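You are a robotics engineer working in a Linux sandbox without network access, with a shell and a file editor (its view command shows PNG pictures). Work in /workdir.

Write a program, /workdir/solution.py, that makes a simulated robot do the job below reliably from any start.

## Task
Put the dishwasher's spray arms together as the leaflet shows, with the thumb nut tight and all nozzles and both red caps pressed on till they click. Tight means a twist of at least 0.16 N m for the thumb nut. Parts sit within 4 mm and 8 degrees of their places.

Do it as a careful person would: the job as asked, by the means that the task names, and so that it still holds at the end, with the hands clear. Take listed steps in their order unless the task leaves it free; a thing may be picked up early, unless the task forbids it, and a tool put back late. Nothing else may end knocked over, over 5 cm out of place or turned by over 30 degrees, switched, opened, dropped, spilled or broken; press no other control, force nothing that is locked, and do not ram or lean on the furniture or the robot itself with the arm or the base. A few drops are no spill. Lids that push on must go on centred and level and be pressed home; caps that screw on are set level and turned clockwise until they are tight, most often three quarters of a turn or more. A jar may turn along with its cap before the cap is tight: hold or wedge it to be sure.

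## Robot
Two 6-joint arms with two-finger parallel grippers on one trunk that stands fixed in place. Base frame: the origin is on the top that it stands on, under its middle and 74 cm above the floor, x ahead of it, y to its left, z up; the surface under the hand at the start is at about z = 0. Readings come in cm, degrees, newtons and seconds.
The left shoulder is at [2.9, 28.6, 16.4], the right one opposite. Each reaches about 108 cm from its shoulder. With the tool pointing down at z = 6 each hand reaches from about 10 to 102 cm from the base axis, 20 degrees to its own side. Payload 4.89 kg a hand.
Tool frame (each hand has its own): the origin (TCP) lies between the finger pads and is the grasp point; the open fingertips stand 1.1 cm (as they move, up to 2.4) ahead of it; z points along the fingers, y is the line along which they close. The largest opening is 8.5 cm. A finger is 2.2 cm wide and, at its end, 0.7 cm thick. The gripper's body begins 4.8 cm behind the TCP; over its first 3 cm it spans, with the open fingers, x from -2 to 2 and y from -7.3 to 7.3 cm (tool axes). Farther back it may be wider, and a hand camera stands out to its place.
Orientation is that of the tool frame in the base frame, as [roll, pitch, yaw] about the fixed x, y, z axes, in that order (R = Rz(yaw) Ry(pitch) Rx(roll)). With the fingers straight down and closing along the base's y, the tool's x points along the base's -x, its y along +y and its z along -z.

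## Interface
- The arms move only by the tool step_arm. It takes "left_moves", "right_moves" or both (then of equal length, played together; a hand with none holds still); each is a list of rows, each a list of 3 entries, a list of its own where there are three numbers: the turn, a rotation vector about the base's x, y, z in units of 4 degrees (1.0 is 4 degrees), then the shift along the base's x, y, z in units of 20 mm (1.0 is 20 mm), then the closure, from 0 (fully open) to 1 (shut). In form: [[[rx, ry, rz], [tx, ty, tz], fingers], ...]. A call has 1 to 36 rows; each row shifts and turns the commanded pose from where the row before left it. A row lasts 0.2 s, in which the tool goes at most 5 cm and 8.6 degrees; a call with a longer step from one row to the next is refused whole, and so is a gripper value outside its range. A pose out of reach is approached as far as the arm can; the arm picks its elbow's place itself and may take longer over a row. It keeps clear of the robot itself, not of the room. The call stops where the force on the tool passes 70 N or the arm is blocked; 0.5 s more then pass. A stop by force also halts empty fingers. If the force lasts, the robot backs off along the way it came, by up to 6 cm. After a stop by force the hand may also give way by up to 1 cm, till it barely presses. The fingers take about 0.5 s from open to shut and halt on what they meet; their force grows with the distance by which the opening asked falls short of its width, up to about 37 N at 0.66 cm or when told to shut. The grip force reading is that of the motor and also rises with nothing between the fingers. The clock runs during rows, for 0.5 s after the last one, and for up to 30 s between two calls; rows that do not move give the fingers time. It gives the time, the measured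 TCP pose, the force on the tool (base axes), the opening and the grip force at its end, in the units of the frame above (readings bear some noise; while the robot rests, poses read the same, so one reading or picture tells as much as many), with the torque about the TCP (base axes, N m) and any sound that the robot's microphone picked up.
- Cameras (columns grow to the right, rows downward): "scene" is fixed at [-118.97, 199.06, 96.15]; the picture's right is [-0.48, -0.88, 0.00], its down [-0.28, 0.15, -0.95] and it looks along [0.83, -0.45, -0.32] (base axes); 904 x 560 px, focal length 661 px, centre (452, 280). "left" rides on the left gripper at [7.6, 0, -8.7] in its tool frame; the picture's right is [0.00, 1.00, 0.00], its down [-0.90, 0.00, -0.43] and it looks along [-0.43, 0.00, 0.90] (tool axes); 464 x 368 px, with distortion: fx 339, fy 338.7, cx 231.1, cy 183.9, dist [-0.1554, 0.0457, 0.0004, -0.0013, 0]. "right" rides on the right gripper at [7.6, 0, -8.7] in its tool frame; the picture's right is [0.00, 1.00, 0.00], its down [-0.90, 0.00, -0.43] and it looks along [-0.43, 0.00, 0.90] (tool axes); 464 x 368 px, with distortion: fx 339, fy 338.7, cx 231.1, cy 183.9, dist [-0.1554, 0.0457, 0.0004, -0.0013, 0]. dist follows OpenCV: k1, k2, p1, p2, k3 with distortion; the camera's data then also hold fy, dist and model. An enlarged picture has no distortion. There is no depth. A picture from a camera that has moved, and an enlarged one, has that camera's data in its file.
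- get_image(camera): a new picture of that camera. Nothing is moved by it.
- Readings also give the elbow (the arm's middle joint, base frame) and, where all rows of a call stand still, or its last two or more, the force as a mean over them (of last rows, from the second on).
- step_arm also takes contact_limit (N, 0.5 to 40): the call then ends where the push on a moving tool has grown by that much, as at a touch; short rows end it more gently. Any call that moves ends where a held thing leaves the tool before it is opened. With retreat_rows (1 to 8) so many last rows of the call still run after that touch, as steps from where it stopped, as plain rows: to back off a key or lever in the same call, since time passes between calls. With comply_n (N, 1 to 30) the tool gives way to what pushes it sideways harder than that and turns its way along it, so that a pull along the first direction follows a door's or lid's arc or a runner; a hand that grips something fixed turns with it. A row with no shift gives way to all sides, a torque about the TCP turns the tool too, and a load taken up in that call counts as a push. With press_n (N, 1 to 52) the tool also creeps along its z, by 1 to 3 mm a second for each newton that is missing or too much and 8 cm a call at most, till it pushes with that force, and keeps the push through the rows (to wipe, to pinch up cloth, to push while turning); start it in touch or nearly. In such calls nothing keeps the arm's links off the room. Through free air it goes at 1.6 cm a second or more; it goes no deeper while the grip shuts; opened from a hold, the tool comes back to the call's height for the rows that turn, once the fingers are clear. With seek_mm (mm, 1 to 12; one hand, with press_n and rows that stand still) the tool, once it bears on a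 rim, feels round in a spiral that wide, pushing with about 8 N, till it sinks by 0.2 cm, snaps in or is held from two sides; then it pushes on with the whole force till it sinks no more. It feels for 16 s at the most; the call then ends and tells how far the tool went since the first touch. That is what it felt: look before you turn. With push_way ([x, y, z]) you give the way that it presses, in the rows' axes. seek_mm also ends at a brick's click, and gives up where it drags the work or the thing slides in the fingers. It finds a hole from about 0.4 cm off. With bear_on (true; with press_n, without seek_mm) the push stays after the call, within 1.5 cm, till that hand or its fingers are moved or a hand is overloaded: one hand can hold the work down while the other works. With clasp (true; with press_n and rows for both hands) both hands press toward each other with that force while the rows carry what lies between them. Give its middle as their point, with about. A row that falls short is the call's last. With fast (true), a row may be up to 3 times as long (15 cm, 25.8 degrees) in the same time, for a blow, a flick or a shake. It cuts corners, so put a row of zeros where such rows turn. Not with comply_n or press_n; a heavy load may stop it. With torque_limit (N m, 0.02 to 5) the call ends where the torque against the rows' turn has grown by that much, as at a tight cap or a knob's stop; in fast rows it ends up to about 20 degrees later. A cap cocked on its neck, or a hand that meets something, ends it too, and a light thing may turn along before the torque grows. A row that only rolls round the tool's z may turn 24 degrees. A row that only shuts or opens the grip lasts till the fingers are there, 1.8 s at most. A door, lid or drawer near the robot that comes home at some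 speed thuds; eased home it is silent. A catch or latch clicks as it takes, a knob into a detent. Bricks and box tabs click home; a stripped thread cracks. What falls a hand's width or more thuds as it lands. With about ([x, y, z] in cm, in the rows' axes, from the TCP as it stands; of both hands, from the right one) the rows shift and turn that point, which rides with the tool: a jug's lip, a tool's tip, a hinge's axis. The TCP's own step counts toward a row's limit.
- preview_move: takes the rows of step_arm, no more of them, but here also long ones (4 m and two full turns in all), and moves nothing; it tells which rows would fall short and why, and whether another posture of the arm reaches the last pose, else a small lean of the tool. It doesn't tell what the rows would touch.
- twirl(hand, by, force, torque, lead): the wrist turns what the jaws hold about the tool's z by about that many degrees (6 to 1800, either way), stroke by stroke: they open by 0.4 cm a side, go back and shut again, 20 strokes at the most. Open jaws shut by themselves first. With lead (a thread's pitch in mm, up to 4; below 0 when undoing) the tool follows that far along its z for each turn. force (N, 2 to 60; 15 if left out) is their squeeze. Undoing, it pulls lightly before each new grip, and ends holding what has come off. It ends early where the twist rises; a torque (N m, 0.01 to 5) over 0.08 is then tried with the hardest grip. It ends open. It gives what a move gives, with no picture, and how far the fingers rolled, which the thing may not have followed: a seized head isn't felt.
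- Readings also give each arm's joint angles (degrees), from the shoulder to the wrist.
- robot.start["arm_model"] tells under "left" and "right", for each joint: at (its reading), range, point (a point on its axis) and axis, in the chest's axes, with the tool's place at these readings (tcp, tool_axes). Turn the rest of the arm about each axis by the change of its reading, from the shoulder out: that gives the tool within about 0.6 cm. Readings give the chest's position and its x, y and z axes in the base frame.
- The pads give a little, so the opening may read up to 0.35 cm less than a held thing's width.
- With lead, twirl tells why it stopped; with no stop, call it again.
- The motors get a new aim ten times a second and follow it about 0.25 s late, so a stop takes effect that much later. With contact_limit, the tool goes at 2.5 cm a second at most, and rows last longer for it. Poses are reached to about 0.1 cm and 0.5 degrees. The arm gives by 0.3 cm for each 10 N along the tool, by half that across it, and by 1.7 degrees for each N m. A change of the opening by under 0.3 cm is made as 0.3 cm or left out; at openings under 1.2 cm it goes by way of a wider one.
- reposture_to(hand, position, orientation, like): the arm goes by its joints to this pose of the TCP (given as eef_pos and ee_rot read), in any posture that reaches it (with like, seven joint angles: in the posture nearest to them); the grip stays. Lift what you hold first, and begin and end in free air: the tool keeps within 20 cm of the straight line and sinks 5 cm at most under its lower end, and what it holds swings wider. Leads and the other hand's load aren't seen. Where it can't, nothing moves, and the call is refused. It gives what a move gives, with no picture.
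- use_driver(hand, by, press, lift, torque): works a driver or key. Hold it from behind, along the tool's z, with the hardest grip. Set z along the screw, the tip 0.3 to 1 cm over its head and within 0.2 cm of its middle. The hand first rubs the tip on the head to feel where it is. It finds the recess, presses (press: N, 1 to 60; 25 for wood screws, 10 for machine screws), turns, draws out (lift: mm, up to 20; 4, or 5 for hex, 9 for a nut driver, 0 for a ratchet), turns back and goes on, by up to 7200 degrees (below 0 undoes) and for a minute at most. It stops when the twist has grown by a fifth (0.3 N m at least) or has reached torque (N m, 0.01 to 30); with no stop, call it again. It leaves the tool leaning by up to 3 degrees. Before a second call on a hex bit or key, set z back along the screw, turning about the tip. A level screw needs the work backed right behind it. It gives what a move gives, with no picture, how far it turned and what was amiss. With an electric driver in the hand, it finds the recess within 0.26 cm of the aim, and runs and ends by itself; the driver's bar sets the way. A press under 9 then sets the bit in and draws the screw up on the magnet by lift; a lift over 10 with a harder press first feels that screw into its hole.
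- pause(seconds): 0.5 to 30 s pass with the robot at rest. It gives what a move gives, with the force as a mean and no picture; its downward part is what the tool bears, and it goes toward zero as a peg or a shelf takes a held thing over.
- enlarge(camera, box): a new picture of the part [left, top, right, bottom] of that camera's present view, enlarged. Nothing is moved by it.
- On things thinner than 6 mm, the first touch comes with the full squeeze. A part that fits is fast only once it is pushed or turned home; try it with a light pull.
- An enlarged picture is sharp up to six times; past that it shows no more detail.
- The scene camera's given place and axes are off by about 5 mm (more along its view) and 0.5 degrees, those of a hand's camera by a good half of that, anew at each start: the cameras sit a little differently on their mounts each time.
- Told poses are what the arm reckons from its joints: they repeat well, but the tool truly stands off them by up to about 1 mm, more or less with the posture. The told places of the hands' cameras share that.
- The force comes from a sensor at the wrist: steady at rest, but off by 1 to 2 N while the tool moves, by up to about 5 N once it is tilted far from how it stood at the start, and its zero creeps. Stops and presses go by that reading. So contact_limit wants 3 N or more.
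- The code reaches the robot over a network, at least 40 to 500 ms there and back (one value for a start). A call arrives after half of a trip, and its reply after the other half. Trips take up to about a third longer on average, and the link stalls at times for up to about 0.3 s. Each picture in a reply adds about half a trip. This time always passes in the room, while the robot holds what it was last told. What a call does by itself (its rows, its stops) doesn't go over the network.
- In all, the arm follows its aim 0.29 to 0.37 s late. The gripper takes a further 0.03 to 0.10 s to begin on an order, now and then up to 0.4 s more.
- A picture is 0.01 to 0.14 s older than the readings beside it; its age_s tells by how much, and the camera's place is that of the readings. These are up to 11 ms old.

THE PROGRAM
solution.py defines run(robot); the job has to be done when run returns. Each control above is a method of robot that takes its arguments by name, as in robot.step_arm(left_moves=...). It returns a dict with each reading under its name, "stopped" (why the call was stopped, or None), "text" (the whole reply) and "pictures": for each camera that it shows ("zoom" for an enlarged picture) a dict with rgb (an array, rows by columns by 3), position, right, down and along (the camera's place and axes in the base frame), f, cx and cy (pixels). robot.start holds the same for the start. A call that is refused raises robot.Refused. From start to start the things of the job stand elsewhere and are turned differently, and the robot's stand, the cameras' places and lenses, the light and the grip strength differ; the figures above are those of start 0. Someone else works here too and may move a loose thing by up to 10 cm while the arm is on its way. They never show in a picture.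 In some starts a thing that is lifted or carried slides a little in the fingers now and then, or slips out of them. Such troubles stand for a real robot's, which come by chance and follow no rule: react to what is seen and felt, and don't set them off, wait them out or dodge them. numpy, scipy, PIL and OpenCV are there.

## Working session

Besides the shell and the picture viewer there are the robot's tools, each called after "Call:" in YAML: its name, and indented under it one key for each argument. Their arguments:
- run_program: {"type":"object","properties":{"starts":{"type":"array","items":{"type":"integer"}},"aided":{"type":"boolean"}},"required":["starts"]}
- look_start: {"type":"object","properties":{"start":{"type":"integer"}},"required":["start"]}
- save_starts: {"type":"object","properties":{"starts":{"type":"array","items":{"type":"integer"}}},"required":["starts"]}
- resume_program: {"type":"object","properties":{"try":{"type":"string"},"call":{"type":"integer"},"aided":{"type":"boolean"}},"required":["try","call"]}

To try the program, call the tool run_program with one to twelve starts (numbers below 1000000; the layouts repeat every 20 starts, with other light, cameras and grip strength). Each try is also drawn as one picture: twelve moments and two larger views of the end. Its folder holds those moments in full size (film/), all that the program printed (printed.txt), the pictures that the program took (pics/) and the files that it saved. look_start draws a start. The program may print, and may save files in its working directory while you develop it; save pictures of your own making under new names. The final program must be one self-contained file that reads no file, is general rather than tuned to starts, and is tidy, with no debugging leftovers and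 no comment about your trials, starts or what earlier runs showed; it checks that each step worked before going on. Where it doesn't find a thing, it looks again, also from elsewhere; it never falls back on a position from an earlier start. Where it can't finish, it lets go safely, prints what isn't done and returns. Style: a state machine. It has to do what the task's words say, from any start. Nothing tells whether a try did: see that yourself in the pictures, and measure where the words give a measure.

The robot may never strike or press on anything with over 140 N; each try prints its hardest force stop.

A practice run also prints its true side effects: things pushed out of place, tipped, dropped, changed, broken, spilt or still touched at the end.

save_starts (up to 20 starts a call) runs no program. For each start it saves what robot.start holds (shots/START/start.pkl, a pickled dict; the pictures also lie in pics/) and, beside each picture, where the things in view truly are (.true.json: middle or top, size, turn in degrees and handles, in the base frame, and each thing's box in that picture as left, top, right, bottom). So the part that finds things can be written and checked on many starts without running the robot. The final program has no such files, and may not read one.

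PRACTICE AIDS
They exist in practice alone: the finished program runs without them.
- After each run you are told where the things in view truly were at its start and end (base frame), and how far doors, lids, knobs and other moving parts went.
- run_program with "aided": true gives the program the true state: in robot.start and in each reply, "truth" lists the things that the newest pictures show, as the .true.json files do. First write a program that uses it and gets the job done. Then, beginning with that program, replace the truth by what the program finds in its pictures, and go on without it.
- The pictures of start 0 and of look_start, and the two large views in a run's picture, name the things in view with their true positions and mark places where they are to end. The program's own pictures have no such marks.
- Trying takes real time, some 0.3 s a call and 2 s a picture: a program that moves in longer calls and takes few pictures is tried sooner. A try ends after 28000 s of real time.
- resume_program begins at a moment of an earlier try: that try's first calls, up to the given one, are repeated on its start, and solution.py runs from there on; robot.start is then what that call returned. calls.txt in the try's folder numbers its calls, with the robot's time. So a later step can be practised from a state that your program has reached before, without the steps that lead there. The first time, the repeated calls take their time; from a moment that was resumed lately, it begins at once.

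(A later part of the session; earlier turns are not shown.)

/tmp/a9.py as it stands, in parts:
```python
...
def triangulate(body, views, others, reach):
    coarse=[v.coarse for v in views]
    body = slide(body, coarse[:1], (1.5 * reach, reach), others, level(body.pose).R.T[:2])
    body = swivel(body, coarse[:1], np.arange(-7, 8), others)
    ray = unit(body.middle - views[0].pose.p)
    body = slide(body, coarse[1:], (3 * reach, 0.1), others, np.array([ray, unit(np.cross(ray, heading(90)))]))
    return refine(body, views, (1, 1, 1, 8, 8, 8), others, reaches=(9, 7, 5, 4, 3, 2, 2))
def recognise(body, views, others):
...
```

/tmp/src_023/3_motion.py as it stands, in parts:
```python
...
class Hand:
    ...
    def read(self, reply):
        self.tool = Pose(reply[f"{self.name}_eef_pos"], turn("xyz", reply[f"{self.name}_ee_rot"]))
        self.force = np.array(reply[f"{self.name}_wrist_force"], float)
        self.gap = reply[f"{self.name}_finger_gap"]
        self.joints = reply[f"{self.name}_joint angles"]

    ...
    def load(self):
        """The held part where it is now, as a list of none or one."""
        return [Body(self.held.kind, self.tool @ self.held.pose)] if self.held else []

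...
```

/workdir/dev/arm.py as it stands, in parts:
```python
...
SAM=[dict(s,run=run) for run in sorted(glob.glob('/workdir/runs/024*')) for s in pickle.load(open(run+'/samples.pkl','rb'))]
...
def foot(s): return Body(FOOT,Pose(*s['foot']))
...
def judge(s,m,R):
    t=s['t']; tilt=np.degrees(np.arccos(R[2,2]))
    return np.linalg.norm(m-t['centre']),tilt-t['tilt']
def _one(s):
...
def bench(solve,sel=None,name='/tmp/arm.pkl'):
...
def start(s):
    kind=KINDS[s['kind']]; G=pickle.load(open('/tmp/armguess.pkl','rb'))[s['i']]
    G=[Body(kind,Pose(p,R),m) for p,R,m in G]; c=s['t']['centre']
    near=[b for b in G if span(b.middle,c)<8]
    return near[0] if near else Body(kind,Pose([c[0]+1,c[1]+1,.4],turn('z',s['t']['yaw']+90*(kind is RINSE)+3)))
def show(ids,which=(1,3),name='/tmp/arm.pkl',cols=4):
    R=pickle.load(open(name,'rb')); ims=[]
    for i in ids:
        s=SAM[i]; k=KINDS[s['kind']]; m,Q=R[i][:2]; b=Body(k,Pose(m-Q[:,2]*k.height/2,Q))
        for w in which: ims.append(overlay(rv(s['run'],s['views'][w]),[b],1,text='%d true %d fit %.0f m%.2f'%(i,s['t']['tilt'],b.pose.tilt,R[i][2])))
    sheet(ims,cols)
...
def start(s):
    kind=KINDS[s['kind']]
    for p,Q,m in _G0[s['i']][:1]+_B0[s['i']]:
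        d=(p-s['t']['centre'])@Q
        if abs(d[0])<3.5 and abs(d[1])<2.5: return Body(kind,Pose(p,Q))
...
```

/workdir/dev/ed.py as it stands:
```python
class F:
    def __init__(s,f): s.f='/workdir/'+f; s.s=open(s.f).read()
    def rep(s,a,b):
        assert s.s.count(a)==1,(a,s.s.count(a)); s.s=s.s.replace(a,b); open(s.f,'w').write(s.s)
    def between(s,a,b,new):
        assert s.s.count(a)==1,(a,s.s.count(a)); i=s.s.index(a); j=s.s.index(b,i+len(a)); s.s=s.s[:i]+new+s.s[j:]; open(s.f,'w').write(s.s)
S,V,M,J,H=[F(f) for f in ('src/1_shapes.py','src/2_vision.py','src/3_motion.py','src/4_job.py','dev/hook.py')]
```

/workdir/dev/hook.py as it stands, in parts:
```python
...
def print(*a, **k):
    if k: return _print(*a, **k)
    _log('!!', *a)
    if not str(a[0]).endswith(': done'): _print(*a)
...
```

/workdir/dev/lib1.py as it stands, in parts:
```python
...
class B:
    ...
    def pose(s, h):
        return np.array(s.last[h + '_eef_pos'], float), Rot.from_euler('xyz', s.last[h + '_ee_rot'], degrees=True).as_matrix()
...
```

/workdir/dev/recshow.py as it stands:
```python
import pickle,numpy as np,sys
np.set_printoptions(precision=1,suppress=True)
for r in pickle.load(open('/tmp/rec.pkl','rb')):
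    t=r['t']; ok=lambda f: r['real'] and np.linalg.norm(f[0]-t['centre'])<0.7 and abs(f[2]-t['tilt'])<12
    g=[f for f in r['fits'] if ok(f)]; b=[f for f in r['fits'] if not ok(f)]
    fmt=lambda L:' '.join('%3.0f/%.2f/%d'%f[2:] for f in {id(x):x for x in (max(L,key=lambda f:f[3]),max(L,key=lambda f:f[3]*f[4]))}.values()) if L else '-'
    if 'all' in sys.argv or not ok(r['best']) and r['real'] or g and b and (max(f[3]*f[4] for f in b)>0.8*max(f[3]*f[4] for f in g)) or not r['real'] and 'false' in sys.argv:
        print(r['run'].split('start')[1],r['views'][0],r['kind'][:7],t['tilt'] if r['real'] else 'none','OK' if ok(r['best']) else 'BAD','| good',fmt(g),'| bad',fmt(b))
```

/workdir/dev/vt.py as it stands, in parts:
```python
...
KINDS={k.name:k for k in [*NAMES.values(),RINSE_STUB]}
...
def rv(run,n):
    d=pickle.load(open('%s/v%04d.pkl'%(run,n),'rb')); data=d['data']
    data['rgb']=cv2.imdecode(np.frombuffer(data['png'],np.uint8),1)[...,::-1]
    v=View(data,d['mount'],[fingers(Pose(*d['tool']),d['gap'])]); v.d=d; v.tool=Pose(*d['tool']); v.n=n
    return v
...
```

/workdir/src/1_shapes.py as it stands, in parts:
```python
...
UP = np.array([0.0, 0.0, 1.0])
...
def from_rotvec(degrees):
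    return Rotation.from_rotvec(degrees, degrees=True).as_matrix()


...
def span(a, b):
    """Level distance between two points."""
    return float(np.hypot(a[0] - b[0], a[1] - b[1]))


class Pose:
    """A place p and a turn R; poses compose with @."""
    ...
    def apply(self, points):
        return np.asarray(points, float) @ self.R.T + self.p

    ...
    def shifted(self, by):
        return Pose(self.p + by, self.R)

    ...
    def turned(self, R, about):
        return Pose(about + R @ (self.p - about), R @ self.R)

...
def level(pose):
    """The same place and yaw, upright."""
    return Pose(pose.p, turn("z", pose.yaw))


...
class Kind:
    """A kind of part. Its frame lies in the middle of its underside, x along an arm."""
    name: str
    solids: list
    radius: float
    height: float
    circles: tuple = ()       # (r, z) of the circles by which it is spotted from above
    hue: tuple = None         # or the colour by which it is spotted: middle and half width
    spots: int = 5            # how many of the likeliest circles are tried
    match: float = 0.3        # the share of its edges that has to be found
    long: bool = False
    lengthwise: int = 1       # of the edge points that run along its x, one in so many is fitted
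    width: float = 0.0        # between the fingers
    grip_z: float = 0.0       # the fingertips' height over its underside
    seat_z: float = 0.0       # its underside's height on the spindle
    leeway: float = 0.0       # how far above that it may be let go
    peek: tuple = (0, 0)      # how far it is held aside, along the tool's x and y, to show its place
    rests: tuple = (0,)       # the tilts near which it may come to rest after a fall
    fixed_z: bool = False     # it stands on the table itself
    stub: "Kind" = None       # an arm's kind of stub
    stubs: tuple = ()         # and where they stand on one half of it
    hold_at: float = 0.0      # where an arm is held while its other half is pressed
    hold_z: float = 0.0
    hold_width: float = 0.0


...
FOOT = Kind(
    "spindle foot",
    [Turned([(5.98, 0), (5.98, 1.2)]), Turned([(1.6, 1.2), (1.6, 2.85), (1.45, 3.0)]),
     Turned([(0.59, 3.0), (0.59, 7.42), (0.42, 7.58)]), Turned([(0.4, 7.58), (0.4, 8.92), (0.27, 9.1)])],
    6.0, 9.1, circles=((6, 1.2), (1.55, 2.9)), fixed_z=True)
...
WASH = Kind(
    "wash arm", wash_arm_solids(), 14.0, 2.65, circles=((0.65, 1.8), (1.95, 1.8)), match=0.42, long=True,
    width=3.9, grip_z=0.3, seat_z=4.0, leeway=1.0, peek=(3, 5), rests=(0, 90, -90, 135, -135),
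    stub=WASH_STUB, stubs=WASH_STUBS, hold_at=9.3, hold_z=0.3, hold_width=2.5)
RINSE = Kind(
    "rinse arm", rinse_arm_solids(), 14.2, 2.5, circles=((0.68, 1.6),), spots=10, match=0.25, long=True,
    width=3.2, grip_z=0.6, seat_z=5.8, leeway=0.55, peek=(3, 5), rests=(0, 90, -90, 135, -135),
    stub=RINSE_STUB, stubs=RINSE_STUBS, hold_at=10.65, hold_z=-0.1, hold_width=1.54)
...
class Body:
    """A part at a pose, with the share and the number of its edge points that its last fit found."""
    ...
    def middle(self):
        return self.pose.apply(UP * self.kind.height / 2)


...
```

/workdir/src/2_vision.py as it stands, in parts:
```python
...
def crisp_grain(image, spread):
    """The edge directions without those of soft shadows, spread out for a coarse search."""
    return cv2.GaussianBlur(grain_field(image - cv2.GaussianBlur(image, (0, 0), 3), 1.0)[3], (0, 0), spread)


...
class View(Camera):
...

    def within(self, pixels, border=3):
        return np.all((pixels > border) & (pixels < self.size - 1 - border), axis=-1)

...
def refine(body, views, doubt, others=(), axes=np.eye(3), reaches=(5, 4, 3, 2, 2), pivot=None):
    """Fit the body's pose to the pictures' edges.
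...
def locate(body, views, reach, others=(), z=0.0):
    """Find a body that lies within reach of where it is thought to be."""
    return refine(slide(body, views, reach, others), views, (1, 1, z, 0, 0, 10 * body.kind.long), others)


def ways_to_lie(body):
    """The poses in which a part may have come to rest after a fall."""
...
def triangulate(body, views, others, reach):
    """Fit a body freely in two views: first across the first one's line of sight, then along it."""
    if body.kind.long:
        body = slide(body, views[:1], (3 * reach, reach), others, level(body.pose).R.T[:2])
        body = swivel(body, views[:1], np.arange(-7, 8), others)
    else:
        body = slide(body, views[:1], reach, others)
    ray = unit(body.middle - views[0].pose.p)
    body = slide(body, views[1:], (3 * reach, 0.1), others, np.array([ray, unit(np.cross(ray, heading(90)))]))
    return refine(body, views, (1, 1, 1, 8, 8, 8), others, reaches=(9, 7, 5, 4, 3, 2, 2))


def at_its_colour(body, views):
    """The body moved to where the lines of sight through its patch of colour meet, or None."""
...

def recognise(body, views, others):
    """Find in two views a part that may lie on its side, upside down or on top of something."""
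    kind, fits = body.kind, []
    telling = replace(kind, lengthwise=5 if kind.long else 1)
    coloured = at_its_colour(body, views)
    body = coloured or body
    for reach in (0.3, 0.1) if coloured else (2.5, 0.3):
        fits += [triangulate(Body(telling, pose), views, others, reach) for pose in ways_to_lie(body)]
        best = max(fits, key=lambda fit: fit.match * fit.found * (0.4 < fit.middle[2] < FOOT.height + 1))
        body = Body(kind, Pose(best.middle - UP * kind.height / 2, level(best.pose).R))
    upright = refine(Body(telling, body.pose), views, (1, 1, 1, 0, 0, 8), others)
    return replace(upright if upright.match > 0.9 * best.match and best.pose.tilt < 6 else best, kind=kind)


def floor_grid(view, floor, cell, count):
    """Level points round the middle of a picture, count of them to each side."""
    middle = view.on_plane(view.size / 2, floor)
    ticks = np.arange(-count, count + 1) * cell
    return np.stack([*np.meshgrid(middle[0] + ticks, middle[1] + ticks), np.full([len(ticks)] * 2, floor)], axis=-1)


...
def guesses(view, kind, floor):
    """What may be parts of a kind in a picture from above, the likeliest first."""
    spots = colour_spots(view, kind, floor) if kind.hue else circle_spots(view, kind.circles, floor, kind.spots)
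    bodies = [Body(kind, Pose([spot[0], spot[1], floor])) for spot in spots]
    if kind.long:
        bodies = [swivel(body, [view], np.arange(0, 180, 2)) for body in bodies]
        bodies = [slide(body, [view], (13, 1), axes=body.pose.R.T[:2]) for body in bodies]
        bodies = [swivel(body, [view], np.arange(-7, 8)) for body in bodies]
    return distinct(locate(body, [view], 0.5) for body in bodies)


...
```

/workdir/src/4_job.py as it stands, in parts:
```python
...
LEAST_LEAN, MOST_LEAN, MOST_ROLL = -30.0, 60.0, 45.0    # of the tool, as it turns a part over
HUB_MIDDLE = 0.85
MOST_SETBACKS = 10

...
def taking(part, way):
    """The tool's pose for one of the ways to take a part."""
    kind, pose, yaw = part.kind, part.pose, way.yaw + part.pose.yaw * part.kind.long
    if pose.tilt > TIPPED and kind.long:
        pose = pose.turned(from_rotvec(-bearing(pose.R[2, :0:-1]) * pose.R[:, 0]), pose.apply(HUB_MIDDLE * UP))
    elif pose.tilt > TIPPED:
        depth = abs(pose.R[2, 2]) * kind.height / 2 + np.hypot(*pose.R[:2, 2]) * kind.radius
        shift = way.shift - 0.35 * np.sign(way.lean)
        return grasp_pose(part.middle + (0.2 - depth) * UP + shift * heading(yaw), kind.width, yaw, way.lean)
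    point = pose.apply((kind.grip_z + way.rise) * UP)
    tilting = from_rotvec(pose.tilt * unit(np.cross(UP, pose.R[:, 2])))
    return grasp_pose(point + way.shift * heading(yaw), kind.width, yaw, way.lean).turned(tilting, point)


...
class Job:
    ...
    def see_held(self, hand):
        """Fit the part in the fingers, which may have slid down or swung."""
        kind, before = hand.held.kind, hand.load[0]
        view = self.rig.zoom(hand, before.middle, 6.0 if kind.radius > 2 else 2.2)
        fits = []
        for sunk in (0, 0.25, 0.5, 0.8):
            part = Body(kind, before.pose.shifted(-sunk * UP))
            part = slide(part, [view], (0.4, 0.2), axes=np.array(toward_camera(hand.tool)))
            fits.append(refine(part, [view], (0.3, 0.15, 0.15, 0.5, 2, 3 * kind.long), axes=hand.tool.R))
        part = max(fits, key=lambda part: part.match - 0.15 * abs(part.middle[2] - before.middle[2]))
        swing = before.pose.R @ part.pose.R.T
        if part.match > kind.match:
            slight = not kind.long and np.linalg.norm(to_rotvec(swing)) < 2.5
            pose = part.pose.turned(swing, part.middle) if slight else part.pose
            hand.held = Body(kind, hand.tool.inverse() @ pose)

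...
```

View /tmp/m.png

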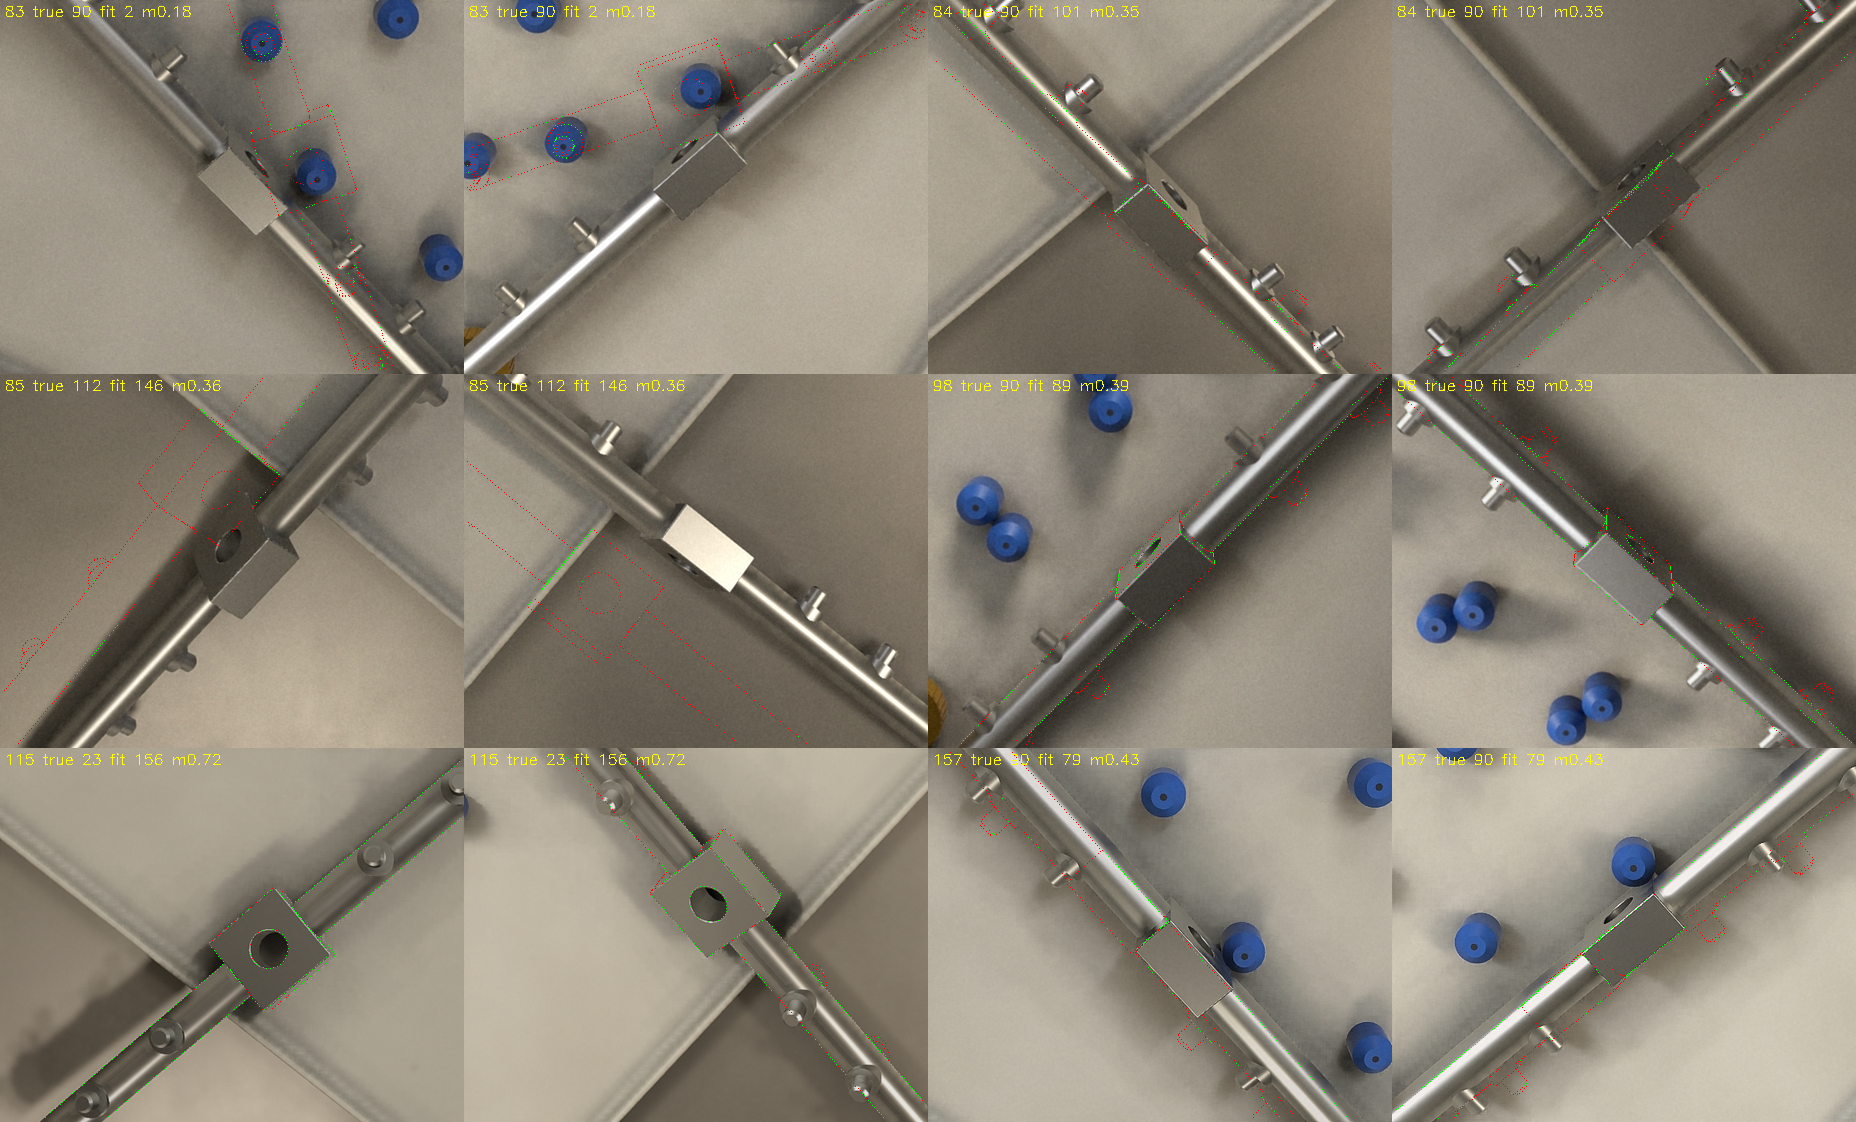

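```bash
cd /workdir && python - <<'E'
exec(open('dev/ed.py').read())
S.rep('''    height: float
''','''    height: float             # of an arm, that of its hub
''')
S.rep('14.0, 2.65, circles','14.0, 1.8, circles')
S.rep('14.2, 2.5, circles','14.2, 1.6, circles')
S.rep('''leeway=1.0, peek=(3, 5), rests=(0, 90, -90, 135, -135),''','''leeway=1.0, peek=(3, 5), rests=(0, 90, -90, 136, -136, 180),''')
S.rep('''leeway=0.55, peek=(3, 5), rests=(0, 90, -90, 135, -135),''','''leeway=0.55, peek=(3, 5), rests=(0, 90, -90, 146, -146),''')
J.rep('HUB_MIDDLE = 0.85\n','')
J.rep('pose.apply(HUB_MIDDLE * UP))','part.middle)')
V.rep('''    def within(self, pixels, border=3):''','''    def coarse(self):
        """The same view, for a search in wide steps."""
        view = copy.copy(self)
        view.grain = crisp_grain(self.rgb, 1.5)
        return view

    def within(self, pixels, border=3):''')
V.rep('(3 * reach, reach), others, level(body.pose).R.T[:2])','(1.5 * reach, reach), others, level(body.pose).R.T[:2])')
V.between('def recognise(body, views, others):','def floor_grid(','''def recognise(body, views, others):
    """Find in two views a part that may lie on its side, upside down or on top of something."""
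    kind, fits, views = body.kind, [], [view.coarse() for view in views]
    telling = replace(kind, lengthwise=5 if kind.long else 1)

    def best_with(poses, reach):
        fits.extend(triangulate(Body(telling, pose), views, others, reach) for pose in poses)
        return max(fits, key=lambda fit: fit.match * fit.found * (0.4 < fit.middle[2] < FOOT.height + 1))

    coloured = at_its_colour(body, views)
    body = coloured or body
    for reach in (0.3, 0.1) if coloured else (2.5, 0.3):
        best = best_with(ways_to_lie(body), reach)
        body = Body(kind, Pose(best.middle - UP * kind.height / 2, level(best.pose).R))
    best = best_with([best.pose.turned(from_rotvec(180 * best.pose.R[:, 0]), best.middle)], 0.1)
    upright = refine(Body(telling, body.pose), views, (1, 1, 1, 0, 0, 8), others)
    return replace(upright if upright.match > 0.9 * best.match and best.pose.tilt < 6 else best, kind=kind)


''')
A=F('dev/arm.py')
A.rep("    return np.linalg.norm(m-t['centre']),tilt-t['tilt']","    return np.linalg.norm(m+0.44*R[:,2]-t['centre']),tilt-t['tilt']")
E
cat > /tmp/a10.py <<'E'
exec(open('/workdir/dev/arm.py').read())
def zoom(s): V=views(s); return recognise(start(s),[V[1],V[3]],[foot(s)])
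bench(zoom,sel,'/tmp/arm.pkl')
E
time python /tmp/a10.py
```

```text
rinse arm ok 56 match [0.43 0.52 0.6 ] err [0.11 0.18] dtilt [0.28 1.29] bad 8 83:t90-77/e2.5/m0.17 85:t112+34/e4.9/m0.37 86:t90-3/e5.3/m0.19 98:t90+11/e4.8/m0.30 129:t146+0/e0.6/m0.46 144:t22+134/e0.9/m0.54 152:t0+nan/e0.1/m0.68 154:t111-46/e1.0/m0.33
wash arm ok 44 match [0.41 0.55 0.64] err [0.1  0.16] dtilt [0.34 1.08] bad 1 120:t0+nan/e0.1/m0.73
cpu 5.546701782412846<string>:16: RuntimeWarning: invalid value encountered in arccos

real	5m8.618s
user	9m21.078s
sys	0m44.158s
```

```bash
cd /workdir && python dev/rec.py 'runs/022*' nut; python dev/recshow.py; python dev/rec.py 'runs/019*' nut cap nozzle screen ring; python dev/recshow.py false
```

```text
52 cpu 3.983372198173076
140 64 thumb n 90 BAD | good  88/0.49/255  90/0.49/263 | bad  91/0.54/297
140 70 thumb n 90 BAD | good  88/0.51/269 | bad  91/0.55/309
140 88 thumb n 90 BAD | good  88/0.48/251  90/0.48/262 | bad  91/0.55/308
143 119 thumb n 180 OK | good 178/0.46/309 | bad   1/0.54/259
63 cpu 3.1834236505555555
100 50 bearing 0 OK | good   0/0.78/438 | bad 179/0.78/362
100 66 bearing 180 BAD | good 179/0.83/378 | bad   0/0.87/483
100 82 bearing 180 BAD | good 178/0.75/339 | bad   0/0.81/446
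101 33 filter  0 OK | good   0/0.76/1313 | bad 180/0.73/1175
101 50 filter  15 OK | good  15/0.75/1322 | bad 166/0.73/1172
101 106 bearing 0 OK | good   2/0.66/369 | bad 179/0.70/319
103 27 filter  0 OK | good   0/0.81/1403 | bad 180/0.81/1303
103 52 filter  17 OK | good  17/0.73/1242 | bad 163/0.72/1113
103 73 filter  17 OK | good  17/0.72/1283 | bad 163/0.69/1115
103 332 red cap none BAD | good - | bad  81/0.29/95
103 336 red cap none BAD | good - | bad  93/0.17/79
103 344 red cap none BAD | good - | bad  84/0.43/161
103 348 red cap none BAD | good - | bad  92/0.20/108
103 352 red cap none BAD | good - | bad  88/0.36/136
103 674 nozzle none BAD | good - | bad  85/0.07/22 127/0.07/27
103 720 nozzle none BAD | good - | bad  82/0.53/213
104 61 filter  10 OK | good  10/0.78/1299 | bad 170/0.76/1133
105 78 bearing 180 BAD | good 180/0.80/365 | bad   0/0.77/427
105 91 bearing 180 BAD | good 180/0.84/387 | bad   1/0.81/453
105 110 bearing 180 BAD | good 180/0.80/366 | bad   1/0.79/437
125 35 filter  15 OK | good  15/0.71/1205 | bad 165/0.68/1040
125 44 filter  0 OK | good   1/0.79/1369 | bad 179/0.76/1202
126 50 bearing 0 OK | good   0/0.84/471 | bad 180/0.85/390
126 524 nozzle 0 BAD | good   0/0.97/107 | bad  57/1.00/70 113/0.99/107
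127 35 filter  0 OK | good   0/0.71/1208 | bad 180/0.68/1081
```

```bash
cd /workdir && python - <<'E'
exec(open('dev/ed.py').read())
V.rep('''    best = best_with([best.pose.turned(from_rotvec(180 * best.pose.R[:, 0]), best.middle)], 0.1)
''','''    if kind.long:
        best = best_with([best.pose.turned(from_rotvec(180 * best.pose.R[:, 0]), best.middle)], 0.1)
''')
A=F('dev/arm.py'); A.rep('np.arccos(R[2,2])','np.arccos(np.clip(R[2,2],-1,1))')
E
cat > /tmp/a11.py <<'E'
exec(open('/workdir/dev/arm.py').read())
R=pickle.load(open('/tmp/arm.pkl','rb'))
show([98,144,154,129])
def one(i):
    s=SAM[i]; k=KINDS[s['kind']]; m,Q=R[i][:2]; b=Body(k,Pose(m-Q[:,2]*k.height/2,Q)); v=rv(s['run'],s['views'][4]); o=[foot(s)]
    b=Body(k,b.pose.shifted([.15,-.15,0])); out=[]
    for vv,reach,kk in ((v,2.5,k),(v,1.2,k),(v.coarse(),2.5,k),(v.coarse(),1.2,k),(v.coarse(),1.2,replace(k,lengthwise=5)),(v,1.2,replace(k,lengthwise=5))):
        r=locate(Body(kk,b.pose),[vv],reach,o,z=0.05); out.append((span(r.middle,m),r.match))
    return out
for k in ('rinse arm','wash arm'):
    ids=[i for i,r in R.items() if SAM[i]['kind']==k and len(SAM[i]['views'])>4 and judge(SAM[i],*r[:2])[0]<.5]
    with Pool(2) as p: E=np.array(p.map(one,ids))
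    print(k,len(ids),'bad',(E[...,0]>.35).sum(0),'match min',np.array([E[E[:,j,0]<.35,j,1].min() for j in range(6)]),'p10',np.percentile(E[...,1],10,axis=0))
E
python /tmp/a11.py
```

```text
rinse arm 57 bad [1 0 0 0 0 0] match min [0.54 0.36 0.45 0.45 0.47 0.46] p10 [0.59 0.57 0.59 0.59 0.52 0.52]
wash arm 45 bad [2 2 2 2 2 2] match min [0.49 0.5  0.49 0.48 0.5  0.5 ] p10 [0.66 0.66 0.66 0.64 0.57 0.56]
```

View /tmp/m.png

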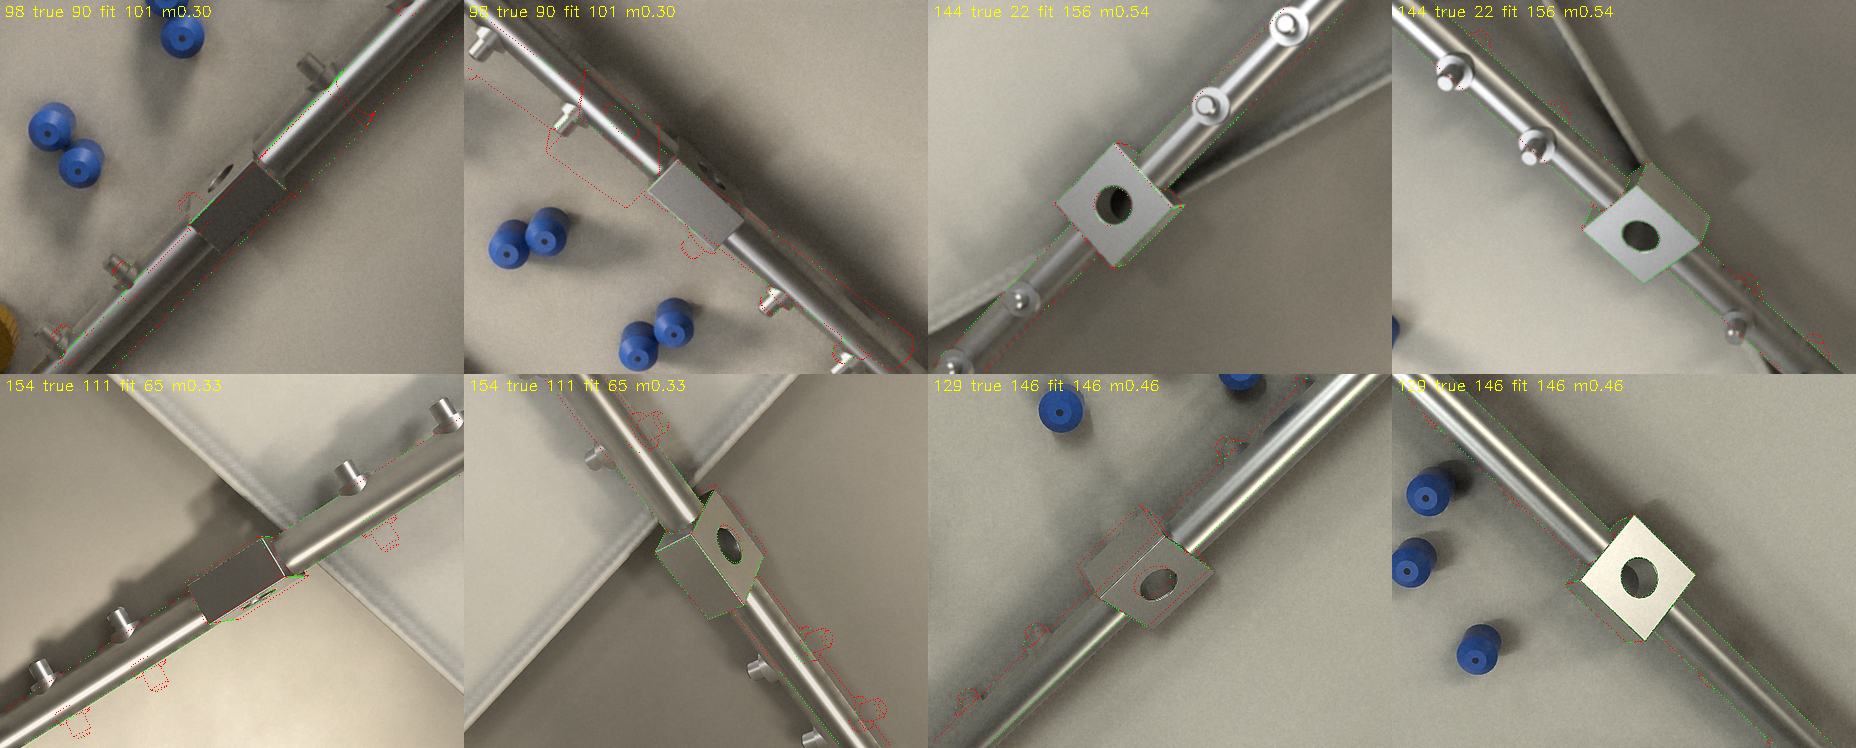

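```bash
cd /workdir; wc -l src/*.py; cat dev/build.sh; cat src/1_shapes.py
```

```text
  361 src/1_shapes.py
  421 src/2_vision.py
  184 src/3_motion.py
  723 src/4_job.py
 1689 total
#!/bin/bash
# build.sh [final | extra.py]
cd /workdir
cat src/*.py > solution.py
if [ "$1" != final ]; then cat dev/hook.py >> solution.py; [ -n "$1" ] && cat "$1" >> solution.py; fi
python -m py_compile solution.py && wc -l solution.py
"""Put the dishwasher's spray arms together as the leaflet shows.

The leaflet's order is: filter screen, bearing ring, wash arm and rinse arm onto the spindle,
then the thumb nut, two red caps and six nozzles. Parts are found by fitting their edges in the
hand cameras' pictures. Lengths are in cm, angles in degrees and forces in N, in the base frame.
"""
import copy
import itertools
import re
from dataclasses import dataclass, replace
from enum import Enum, auto
from typing import NamedTuple

import cv2
import numpy as np
from scipy.optimize import least_squares
from scipy.spatial.transform import Rotation

UP = np.array([0.0, 0.0, 1.0])


# ---------------------------------------------------------------------------------- poses

def turn(axis, degrees):
    return Rotation.from_euler(axis, degrees, degrees=True).as_matrix()


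def from_rotvec(degrees):
    return Rotation.from_rotvec(degrees, degrees=True).as_matrix()


def to_rotvec(matrix):
    return Rotation.from_matrix(matrix).as_rotvec(degrees=True)


def heading(degrees):
    return turn("z", degrees)[:, 0]


def bearing(vector):
    return float(np.degrees(np.arctan2(vector[1], vector[0])))


def wrap(degrees, period=360.0):
    return (degrees + period / 2) % period - period / 2


def unit(vectors):
    return vectors / np.maximum(np.linalg.norm(vectors, axis=-1, keepdims=True), 1e-9)


def span(a, b):
    """Level distance between two points."""
    return float(np.hypot(a[0] - b[0], a[1] - b[1]))


class Pose:
    """A place p and a turn R; poses compose with @."""

    def __init__(self, p=(0, 0, 0), R=None):
        self.p = np.array(p, float)
        self.R = np.eye(3) if R is None else np.array(R, float)

    def __matmul__(self, other):
        return Pose(self.apply(other.p), self.R @ other.R)

    def inverse(self):
        return Pose(-self.R.T @ self.p, self.R.T)

    def apply(self, points):
        return np.asarray(points, float) @ self.R.T + self.p

    def undo(self, points):
        return (np.asarray(points, float) - self.p) @ self.R

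    def shifted(self, by):
        return Pose(self.p + by, self.R)

    def at_height(self, z):
        return Pose([self.p[0], self.p[1], z], self.R)

    def turned(self, R, about):
        return Pose(about + R @ (self.p - about), R @ self.R)

    @property
    def yaw(self):
        return bearing(self.R[:, 0])

    @property
    def tilt(self):
        return float(np.degrees(np.arccos(np.clip(self.R[2, 2], -1, 1))))


def level(pose):
    """The same place and yaw, upright."""
    return Pose(pose.p, turn("z", pose.yaw))


# --------------------------------------------------------------------------------- solids

def line_edge(a, b, spacing):
    count = max(1, int(round(np.linalg.norm(b - a) / spacing)))
    points = a + np.outer((np.arange(count) + 0.5) / count, b - a)
    return points, np.tile(unit(b - a), (count, 1))


def circle_edge(r, z, spacing):
    count = max(10, int(2 * np.pi * r / spacing))
    angle = np.arange(count) * 2 * np.pi / count
    cos, sin = np.cos(angle), np.sin(angle)
    return np.c_[r * cos, r * sin, np.full(count, z)], np.c_[-sin, cos, np.zeros(count)]


class Turned:
    """A solid of revolution about its z: its outline and its bore as (r, z), bottom to top."""

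    def __init__(self, outline, bore=(), pose=None):
        self.outline = np.array(outline, float)
        self.bore = np.array(bore, float).reshape(-1, 2)
        self.pose = pose or Pose()
        self.middle = UP * self.outline[[0, -1], 1].mean()
        self.reach = np.linalg.norm(self.outline - [0, self.middle[2]], axis=1).max()

    def holds(self, points, margin):
        r, z = np.hypot(points[..., 0], points[..., 1]), points[..., 2]
        radii, heights = self.outline.T
        inside = (z > heights[0] + margin) & (z < heights[-1] - margin)
        inside &= r < np.minimum(np.interp(z + margin, heights, radii),
                                 np.interp(z - margin, heights, radii)) - margin
        if len(self.bore):
            inside &= r > np.interp(z, self.bore[:, 1], self.bore[:, 0]) + margin
        return inside

    def edges(self, eye, spacing):
        found = [circle_edge(r, z, spacing) for r, z in np.vstack([self.outline, self.bore])]
        reach, toward = max(np.hypot(eye[0], eye[1]), 1e-6), np.arctan2(eye[1], eye[0])
        for (r0, z0), (r1, z1) in zip(self.outline, self.outline[1:]):
            if z1 - z0 < 0.3:
                continue
            cos = (r0 + (eye[2] - z0) * (r1 - r0) / (z1 - z0)) / reach
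            if abs(cos) < 1:
                for angle in (toward - np.arccos(cos), toward + np.arccos(cos)):
                    out = np.array([np.cos(angle), np.sin(angle), 0])
                    found.append(line_edge(r0 * out + z0 * UP, r1 * out + z1 * UP, spacing))
        return found


class Prism:
    """A convex outline, counter-clockwise in its xy, drawn out from z0 to z1."""

    def __init__(self, outline, z0, z1, pose=None, sharp=True):
        self.outline = np.array(outline, float)
        self.z0, self.z1, self.sharp = z0, z1, sharp
        self.pose = pose or Pose()
        sides = np.roll(self.outline, -1, axis=0) - self.outline
        self.normals = unit(np.c_[sides[:, 1], -sides[:, 0]])
        self.limits = np.sum(self.normals * self.outline, axis=1)
        self.middle = np.r_[self.outline.mean(axis=0), (z0 + z1) / 2]
        self.reach = np.hypot(np.linalg.norm(self.outline - self.middle[:2], axis=1).max(), (z1 - z0) / 2)

    def holds(self, points, margin):
        inside = (points[..., 2] > self.z0 + margin) & (points[..., 2] < self.z1 - margin)
        inside[inside] = np.all(points[inside][:, :2] @ self.normals.T < self.limits - margin, axis=1)
        return inside

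    def edges(self, eye, spacing):
        found = []
        for a, b in zip(self.outline, np.roll(self.outline, -1, axis=0)):
            found += [line_edge(np.r_[a, z], np.r_[b, z], spacing) for z in (self.z0, self.z1)]
            if self.sharp:
                found.append(line_edge(np.r_[a, self.z0], np.r_[a, self.z1], spacing))
        return found


class Mark:
    """A circle that shows on a part but hides nothing."""

    def __init__(self, r, at):
        self.r, self.pose = r, Pose(at)
        self.middle, self.reach = np.zeros(3), 0.0

    def holds(self, points, margin):
        return np.zeros(points.shape[:-1], bool)

    def edges(self, eye, spacing):
        return [circle_edge(self.r, 0, spacing)]


def box(x0, x1, y0, y1, z0, z1):
    return Prism([(x0, y0), (x1, y0), (x1, y1), (x0, y1)], z0, z1)


# ---------------------------------------------------------------------------------- parts

@dataclass(eq=False)
class Kind:
    """A kind of part. Its frame lies in the middle of its underside, x along an arm."""
    name: str
    solids: list
    radius: float
    height: float             # of an arm, that of its hub
    circles: tuple = ()       # (r, z) of the circles by which it is spotted from above
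    hue: tuple = None         # or the colour by which it is spotted: middle and half width
    spots: int = 5            # how many of the likeliest circles are tried
    match: float = 0.3        # the share of its edges that has to be found
    long: bool = False
    lengthwise: int = 1       # of the edge points that run along its x, one in so many is fitted
    width: float = 0.0        # between the fingers
    grip_z: float = 0.0       # the fingertips' height over its underside
    seat_z: float = 0.0       # its underside's height on the spindle
    leeway: float = 0.0       # how far above that it may be let go
    peek: tuple = (0, 0)      # how far it is held aside, along the tool's x and y, to show its place
    rests: tuple = (0,)       # the tilts near which it may come to rest after a fall
    fixed_z: bool = False     # it stands on the table itself
    stub: "Kind" = None       # an arm's kind of stub
    stubs: tuple = ()         # and where they stand on one half of it
    hold_at: float = 0.0      # where an arm is held while its other half is pressed
    hold_z: float = 0.0
    hold_width: float = 0.0


HALVES = (Pose(), Pose(R=turn("z", 180)))


WASH_STUB = Kind(
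    "stub", [Turned([(0.595, -0.08), (0.595, 0.76), (0.5, 0.86)]), Mark(0.38, [0, 0, 0.86])], 0.6, 0.86, match=0.4)
RINSE_STUB = Kind(
    "stub", [Turned([(0.645, -0.4), (0.645, 0), (0.36, 0.001), (0.36, 0.69), (0.255, 0.8)])], 0.65, 0.8, match=0.4)
WASH_STUBS = (Pose([12.22, 0, 1.8]),)
RINSE_STUBS = tuple(Pose([r, 0, 1.7]) for r in (5.0, 8.77, 12.54))


def solids_at(kind, pose):
    """A kind's solids, moved to a pose."""
    solids = [copy.copy(solid) for solid in kind.solids]
    for solid in solids:
        solid.pose = pose @ solid.pose
    return solids


def wash_arm_solids():
    solids = [Turned([(1.99, 0), (1.99, 1.8)], [(0.66, 0), (0.66, 1.7), (0.75, 1.8)])]
    blade = [(1.4, -1.365), (13.5, -1.185), (13.98, -0.7), (13.98, 0.7), (13.5, 1.185), (1.4, 1.365)]
    lug = [(1.68, 1.8), (2.6, 1.8), (2.6, 2.62), (1.92, 2.62), (1.68, 2.38)]
    for half in HALVES:
        solids += [Prism(blade, 0.08, 1.7, half, sharp=False), Prism(lug, -1.08, 1.08, half @ Pose(R=turn("x", 90)))]
        solids += [solid for stub in WASH_STUBS for solid in solids_at(WASH_STUB, half @ stub)]
    return solids


def rinse_arm_solids():
    solids = [box(-1.58, 1.58, -1.58, 1.58, 0, 1.6), Mark(0.7, [0, 0, 0]), Mark(0.7, [0, 0, 1.6])]
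    for half in HALVES:
        solids.append(Turned([(0.77, 1.58), (0.77, 14.0), (0.57, 14.2)], pose=half @ Pose([0, 0, 0.8], turn("y", 90))))
        solids += [solid for stub in RINSE_STUBS for solid in solids_at(RINSE_STUB, half @ stub)]
    return solids


FOOT = Kind(
    "spindle foot",
    [Turned([(5.98, 0), (5.98, 1.2)]), Turned([(1.6, 1.2), (1.6, 2.85), (1.45, 3.0)]),
     Turned([(0.59, 3.0), (0.59, 7.42), (0.42, 7.58)]), Turned([(0.4, 7.58), (0.4, 8.92), (0.27, 9.1)])],
    6.0, 9.1, circles=((6, 1.2), (1.55, 2.9)), fixed_z=True)
SCREEN = Kind(
    "filter screen",
    [Turned([(5.69, 0), (5.69, 1.4)], [(5.38, 0.12), (5.38, 1.4)]),
     Turned([(2.1, 0.25), (2.1, 1.33)], [(1.675, 0.25), (1.675, 1.2), (1.76, 1.33)])],
    5.7, 1.4, circles=((5.55, 1.4), (2.05, 1.2), (1.65, 1.2)), match=0.38,
    width=4.1, grip_z=0.42, seat_z=1.2, leeway=0.9, peek=(5, 5.5), rests=(0, 12))
RING = Kind(
    "bearing ring", [Turned([(1.5, 0), (1.5, 1.0)], [(0.655, 0), (0.655, 0.9), (0.755, 1.0)])],
    1.5, 1.0, circles=((1.5, 1.0), (0.7, 1.0)), match=0.6,
    width=2.93, grip_z=0.18, seat_z=3.0, leeway=1.0, peek=(3, 0), rests=(0, 25))
WASH = Kind(
    "wash arm", wash_arm_solids(), 14.0, 1.8, circles=((0.65, 1.8), (1.95, 1.8)), match=0.42, long=True,
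    width=3.9, grip_z=0.3, seat_z=4.0, leeway=1.0, peek=(3, 5), rests=(0, 90, -90, 136, -136, 180),
    stub=WASH_STUB, stubs=WASH_STUBS, hold_at=9.3, hold_z=0.3, hold_width=2.5)
RINSE = Kind(
    "rinse arm", rinse_arm_solids(), 14.2, 1.6, circles=((0.68, 1.6),), spots=10, match=0.25, long=True,
    width=3.2, grip_z=0.6, seat_z=5.8, leeway=0.55, peek=(3, 5), rests=(0, 90, -90, 146, -146),
    stub=RINSE_STUB, stubs=RINSE_STUBS, hold_at=10.65, hold_z=-0.1, hold_width=1.54)
NUT = Kind(
    "thumb nut",
    [Turned([(0.87, 0), (0.87, 0.5), (1.5, 0.501), (1.5, 1.5)], [(0.51, 0), (0.43, 0.09), (0.43, 1.41), (0.51, 1.5)])],
    1.5, 1.5, hue=(42, 14), match=0.5,
    width=2.9, grip_z=0.5, seat_z=7.5, leeway=1.1, peek=(3, 0), rests=(0, 35, 90, 180))
CAP = Kind(
    "red cap", [Turned([(1.05, 0), (1.05, 1.3), (0.9, 1.45)], [(0.72, 0), (0.62, 0.1), (0.62, 1.1), (0, 1.101)])],
    1.05, 1.45, hue=(3, 14), match=0.5, width=2.1, grip_z=0.2, peek=(3, 0), rests=(0, 90, 180))
NOZZLE = Kind(
    "nozzle",
    [Turned([(0.75, 0), (0.75, 1.3), (0.4, 1.7)]), Mark(0.12, [0, 0, 1.7]), Mark(0.44, [0, 0, 0])],
    0.75, 1.7, hue=(218, 25), match=0.35, width=1.5, grip_z=0.2, peek=(3, 0), rests=(0, 90, 130, 180))


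@dataclass(eq=False)
class Body:
    """A part at a pose, with the share and the number of its edge points that its last fit found."""
    kind: Kind
    pose: Pose
    match: float = 0.0
    found: int = 0

    @property
    def middle(self):
        return self.pose.apply(UP * self.kind.height / 2)


def joined(parts):
    """One kind made of several, each at a pose; it is spotted as the foot or the screen on it is."""
    solids, circles = [], ()
    for kind, pose in parts:
        solids += solids_at(kind, pose)
        if kind in (FOOT, SCREEN):
            circles = tuple((r, z + pose.p[2]) for r, z in kind.circles)
    long = any(kind.long for kind, _ in parts)
    return Kind("assembly", solids, FOOT.radius, FOOT.height, circles, match=0.25, long=long, fixed_z=True)


def core(body):
    """Points along an arm, or the middle of a round part, and how far it reaches round them."""
    if not body.kind.long:
        return body.middle[None], body.kind.radius
    return body.pose.apply(np.outer(np.linspace(-13, 13, 27), [1, 0, 0])), 1.0


def overlap(body, other):
    """Whether two bodies would stand well within each other."""
    (points, radius), (other_points, other_radius) = core(body), core(other)
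    gaps = np.linalg.norm(points[:, None, :2] - other_points[None, :, :2], axis=2)
    return gaps.min() < 0.7 * (radius + other_radius)


def fingertip(gap):
    """How far the fingertips stand ahead of the TCP at an opening."""
    return 1.1 + np.sqrt(5.715 ** 2 - (gap / 2 - 0.55) ** 2) - np.sqrt(5.715 ** 2 - 3.7 ** 2)


def fingers(tool, gap):
    """The gripper, as a thing that hides others."""
    tip, y = fingertip(gap), gap / 2
    solids = []
    for half in HALVES:
        for block in (box(-1.2, 1.2, y - 0.1, y + 0.85, tip - 4, tip + 0.1),
                      box(-1.1, 1.1, y, y + 2.0, tip - 4, tip - 0.7),
                      box(-2.1, 2.1, y - 0.2, y + 6, tip - 9, tip - 3.2)):
            block.pose = half
            solids.append(block)
    return Body(Kind("fingers", solids, 0, 0), tool)


def has_room(tool, gap, bodies):
    """Whether the gripper can come down to a pose without meeting one of the bodies."""
    points = [(body.pose @ solid.pose).apply(at)
              for body in bodies if span(body.middle, tool.p) < 24
              for solid in body.kind.solids for at, _ in solid.edges(50 * UP, 0.4)]
    if not points:
        return True
    points = np.vstack([np.vstack(points) - rise * UP for rise in (0, 1.5, 3, 5)])
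    return not any(solid.holds((tool @ solid.pose).undo(points), -0.15).any()
                   for solid in fingers(tool, gap).kind.solids)
```

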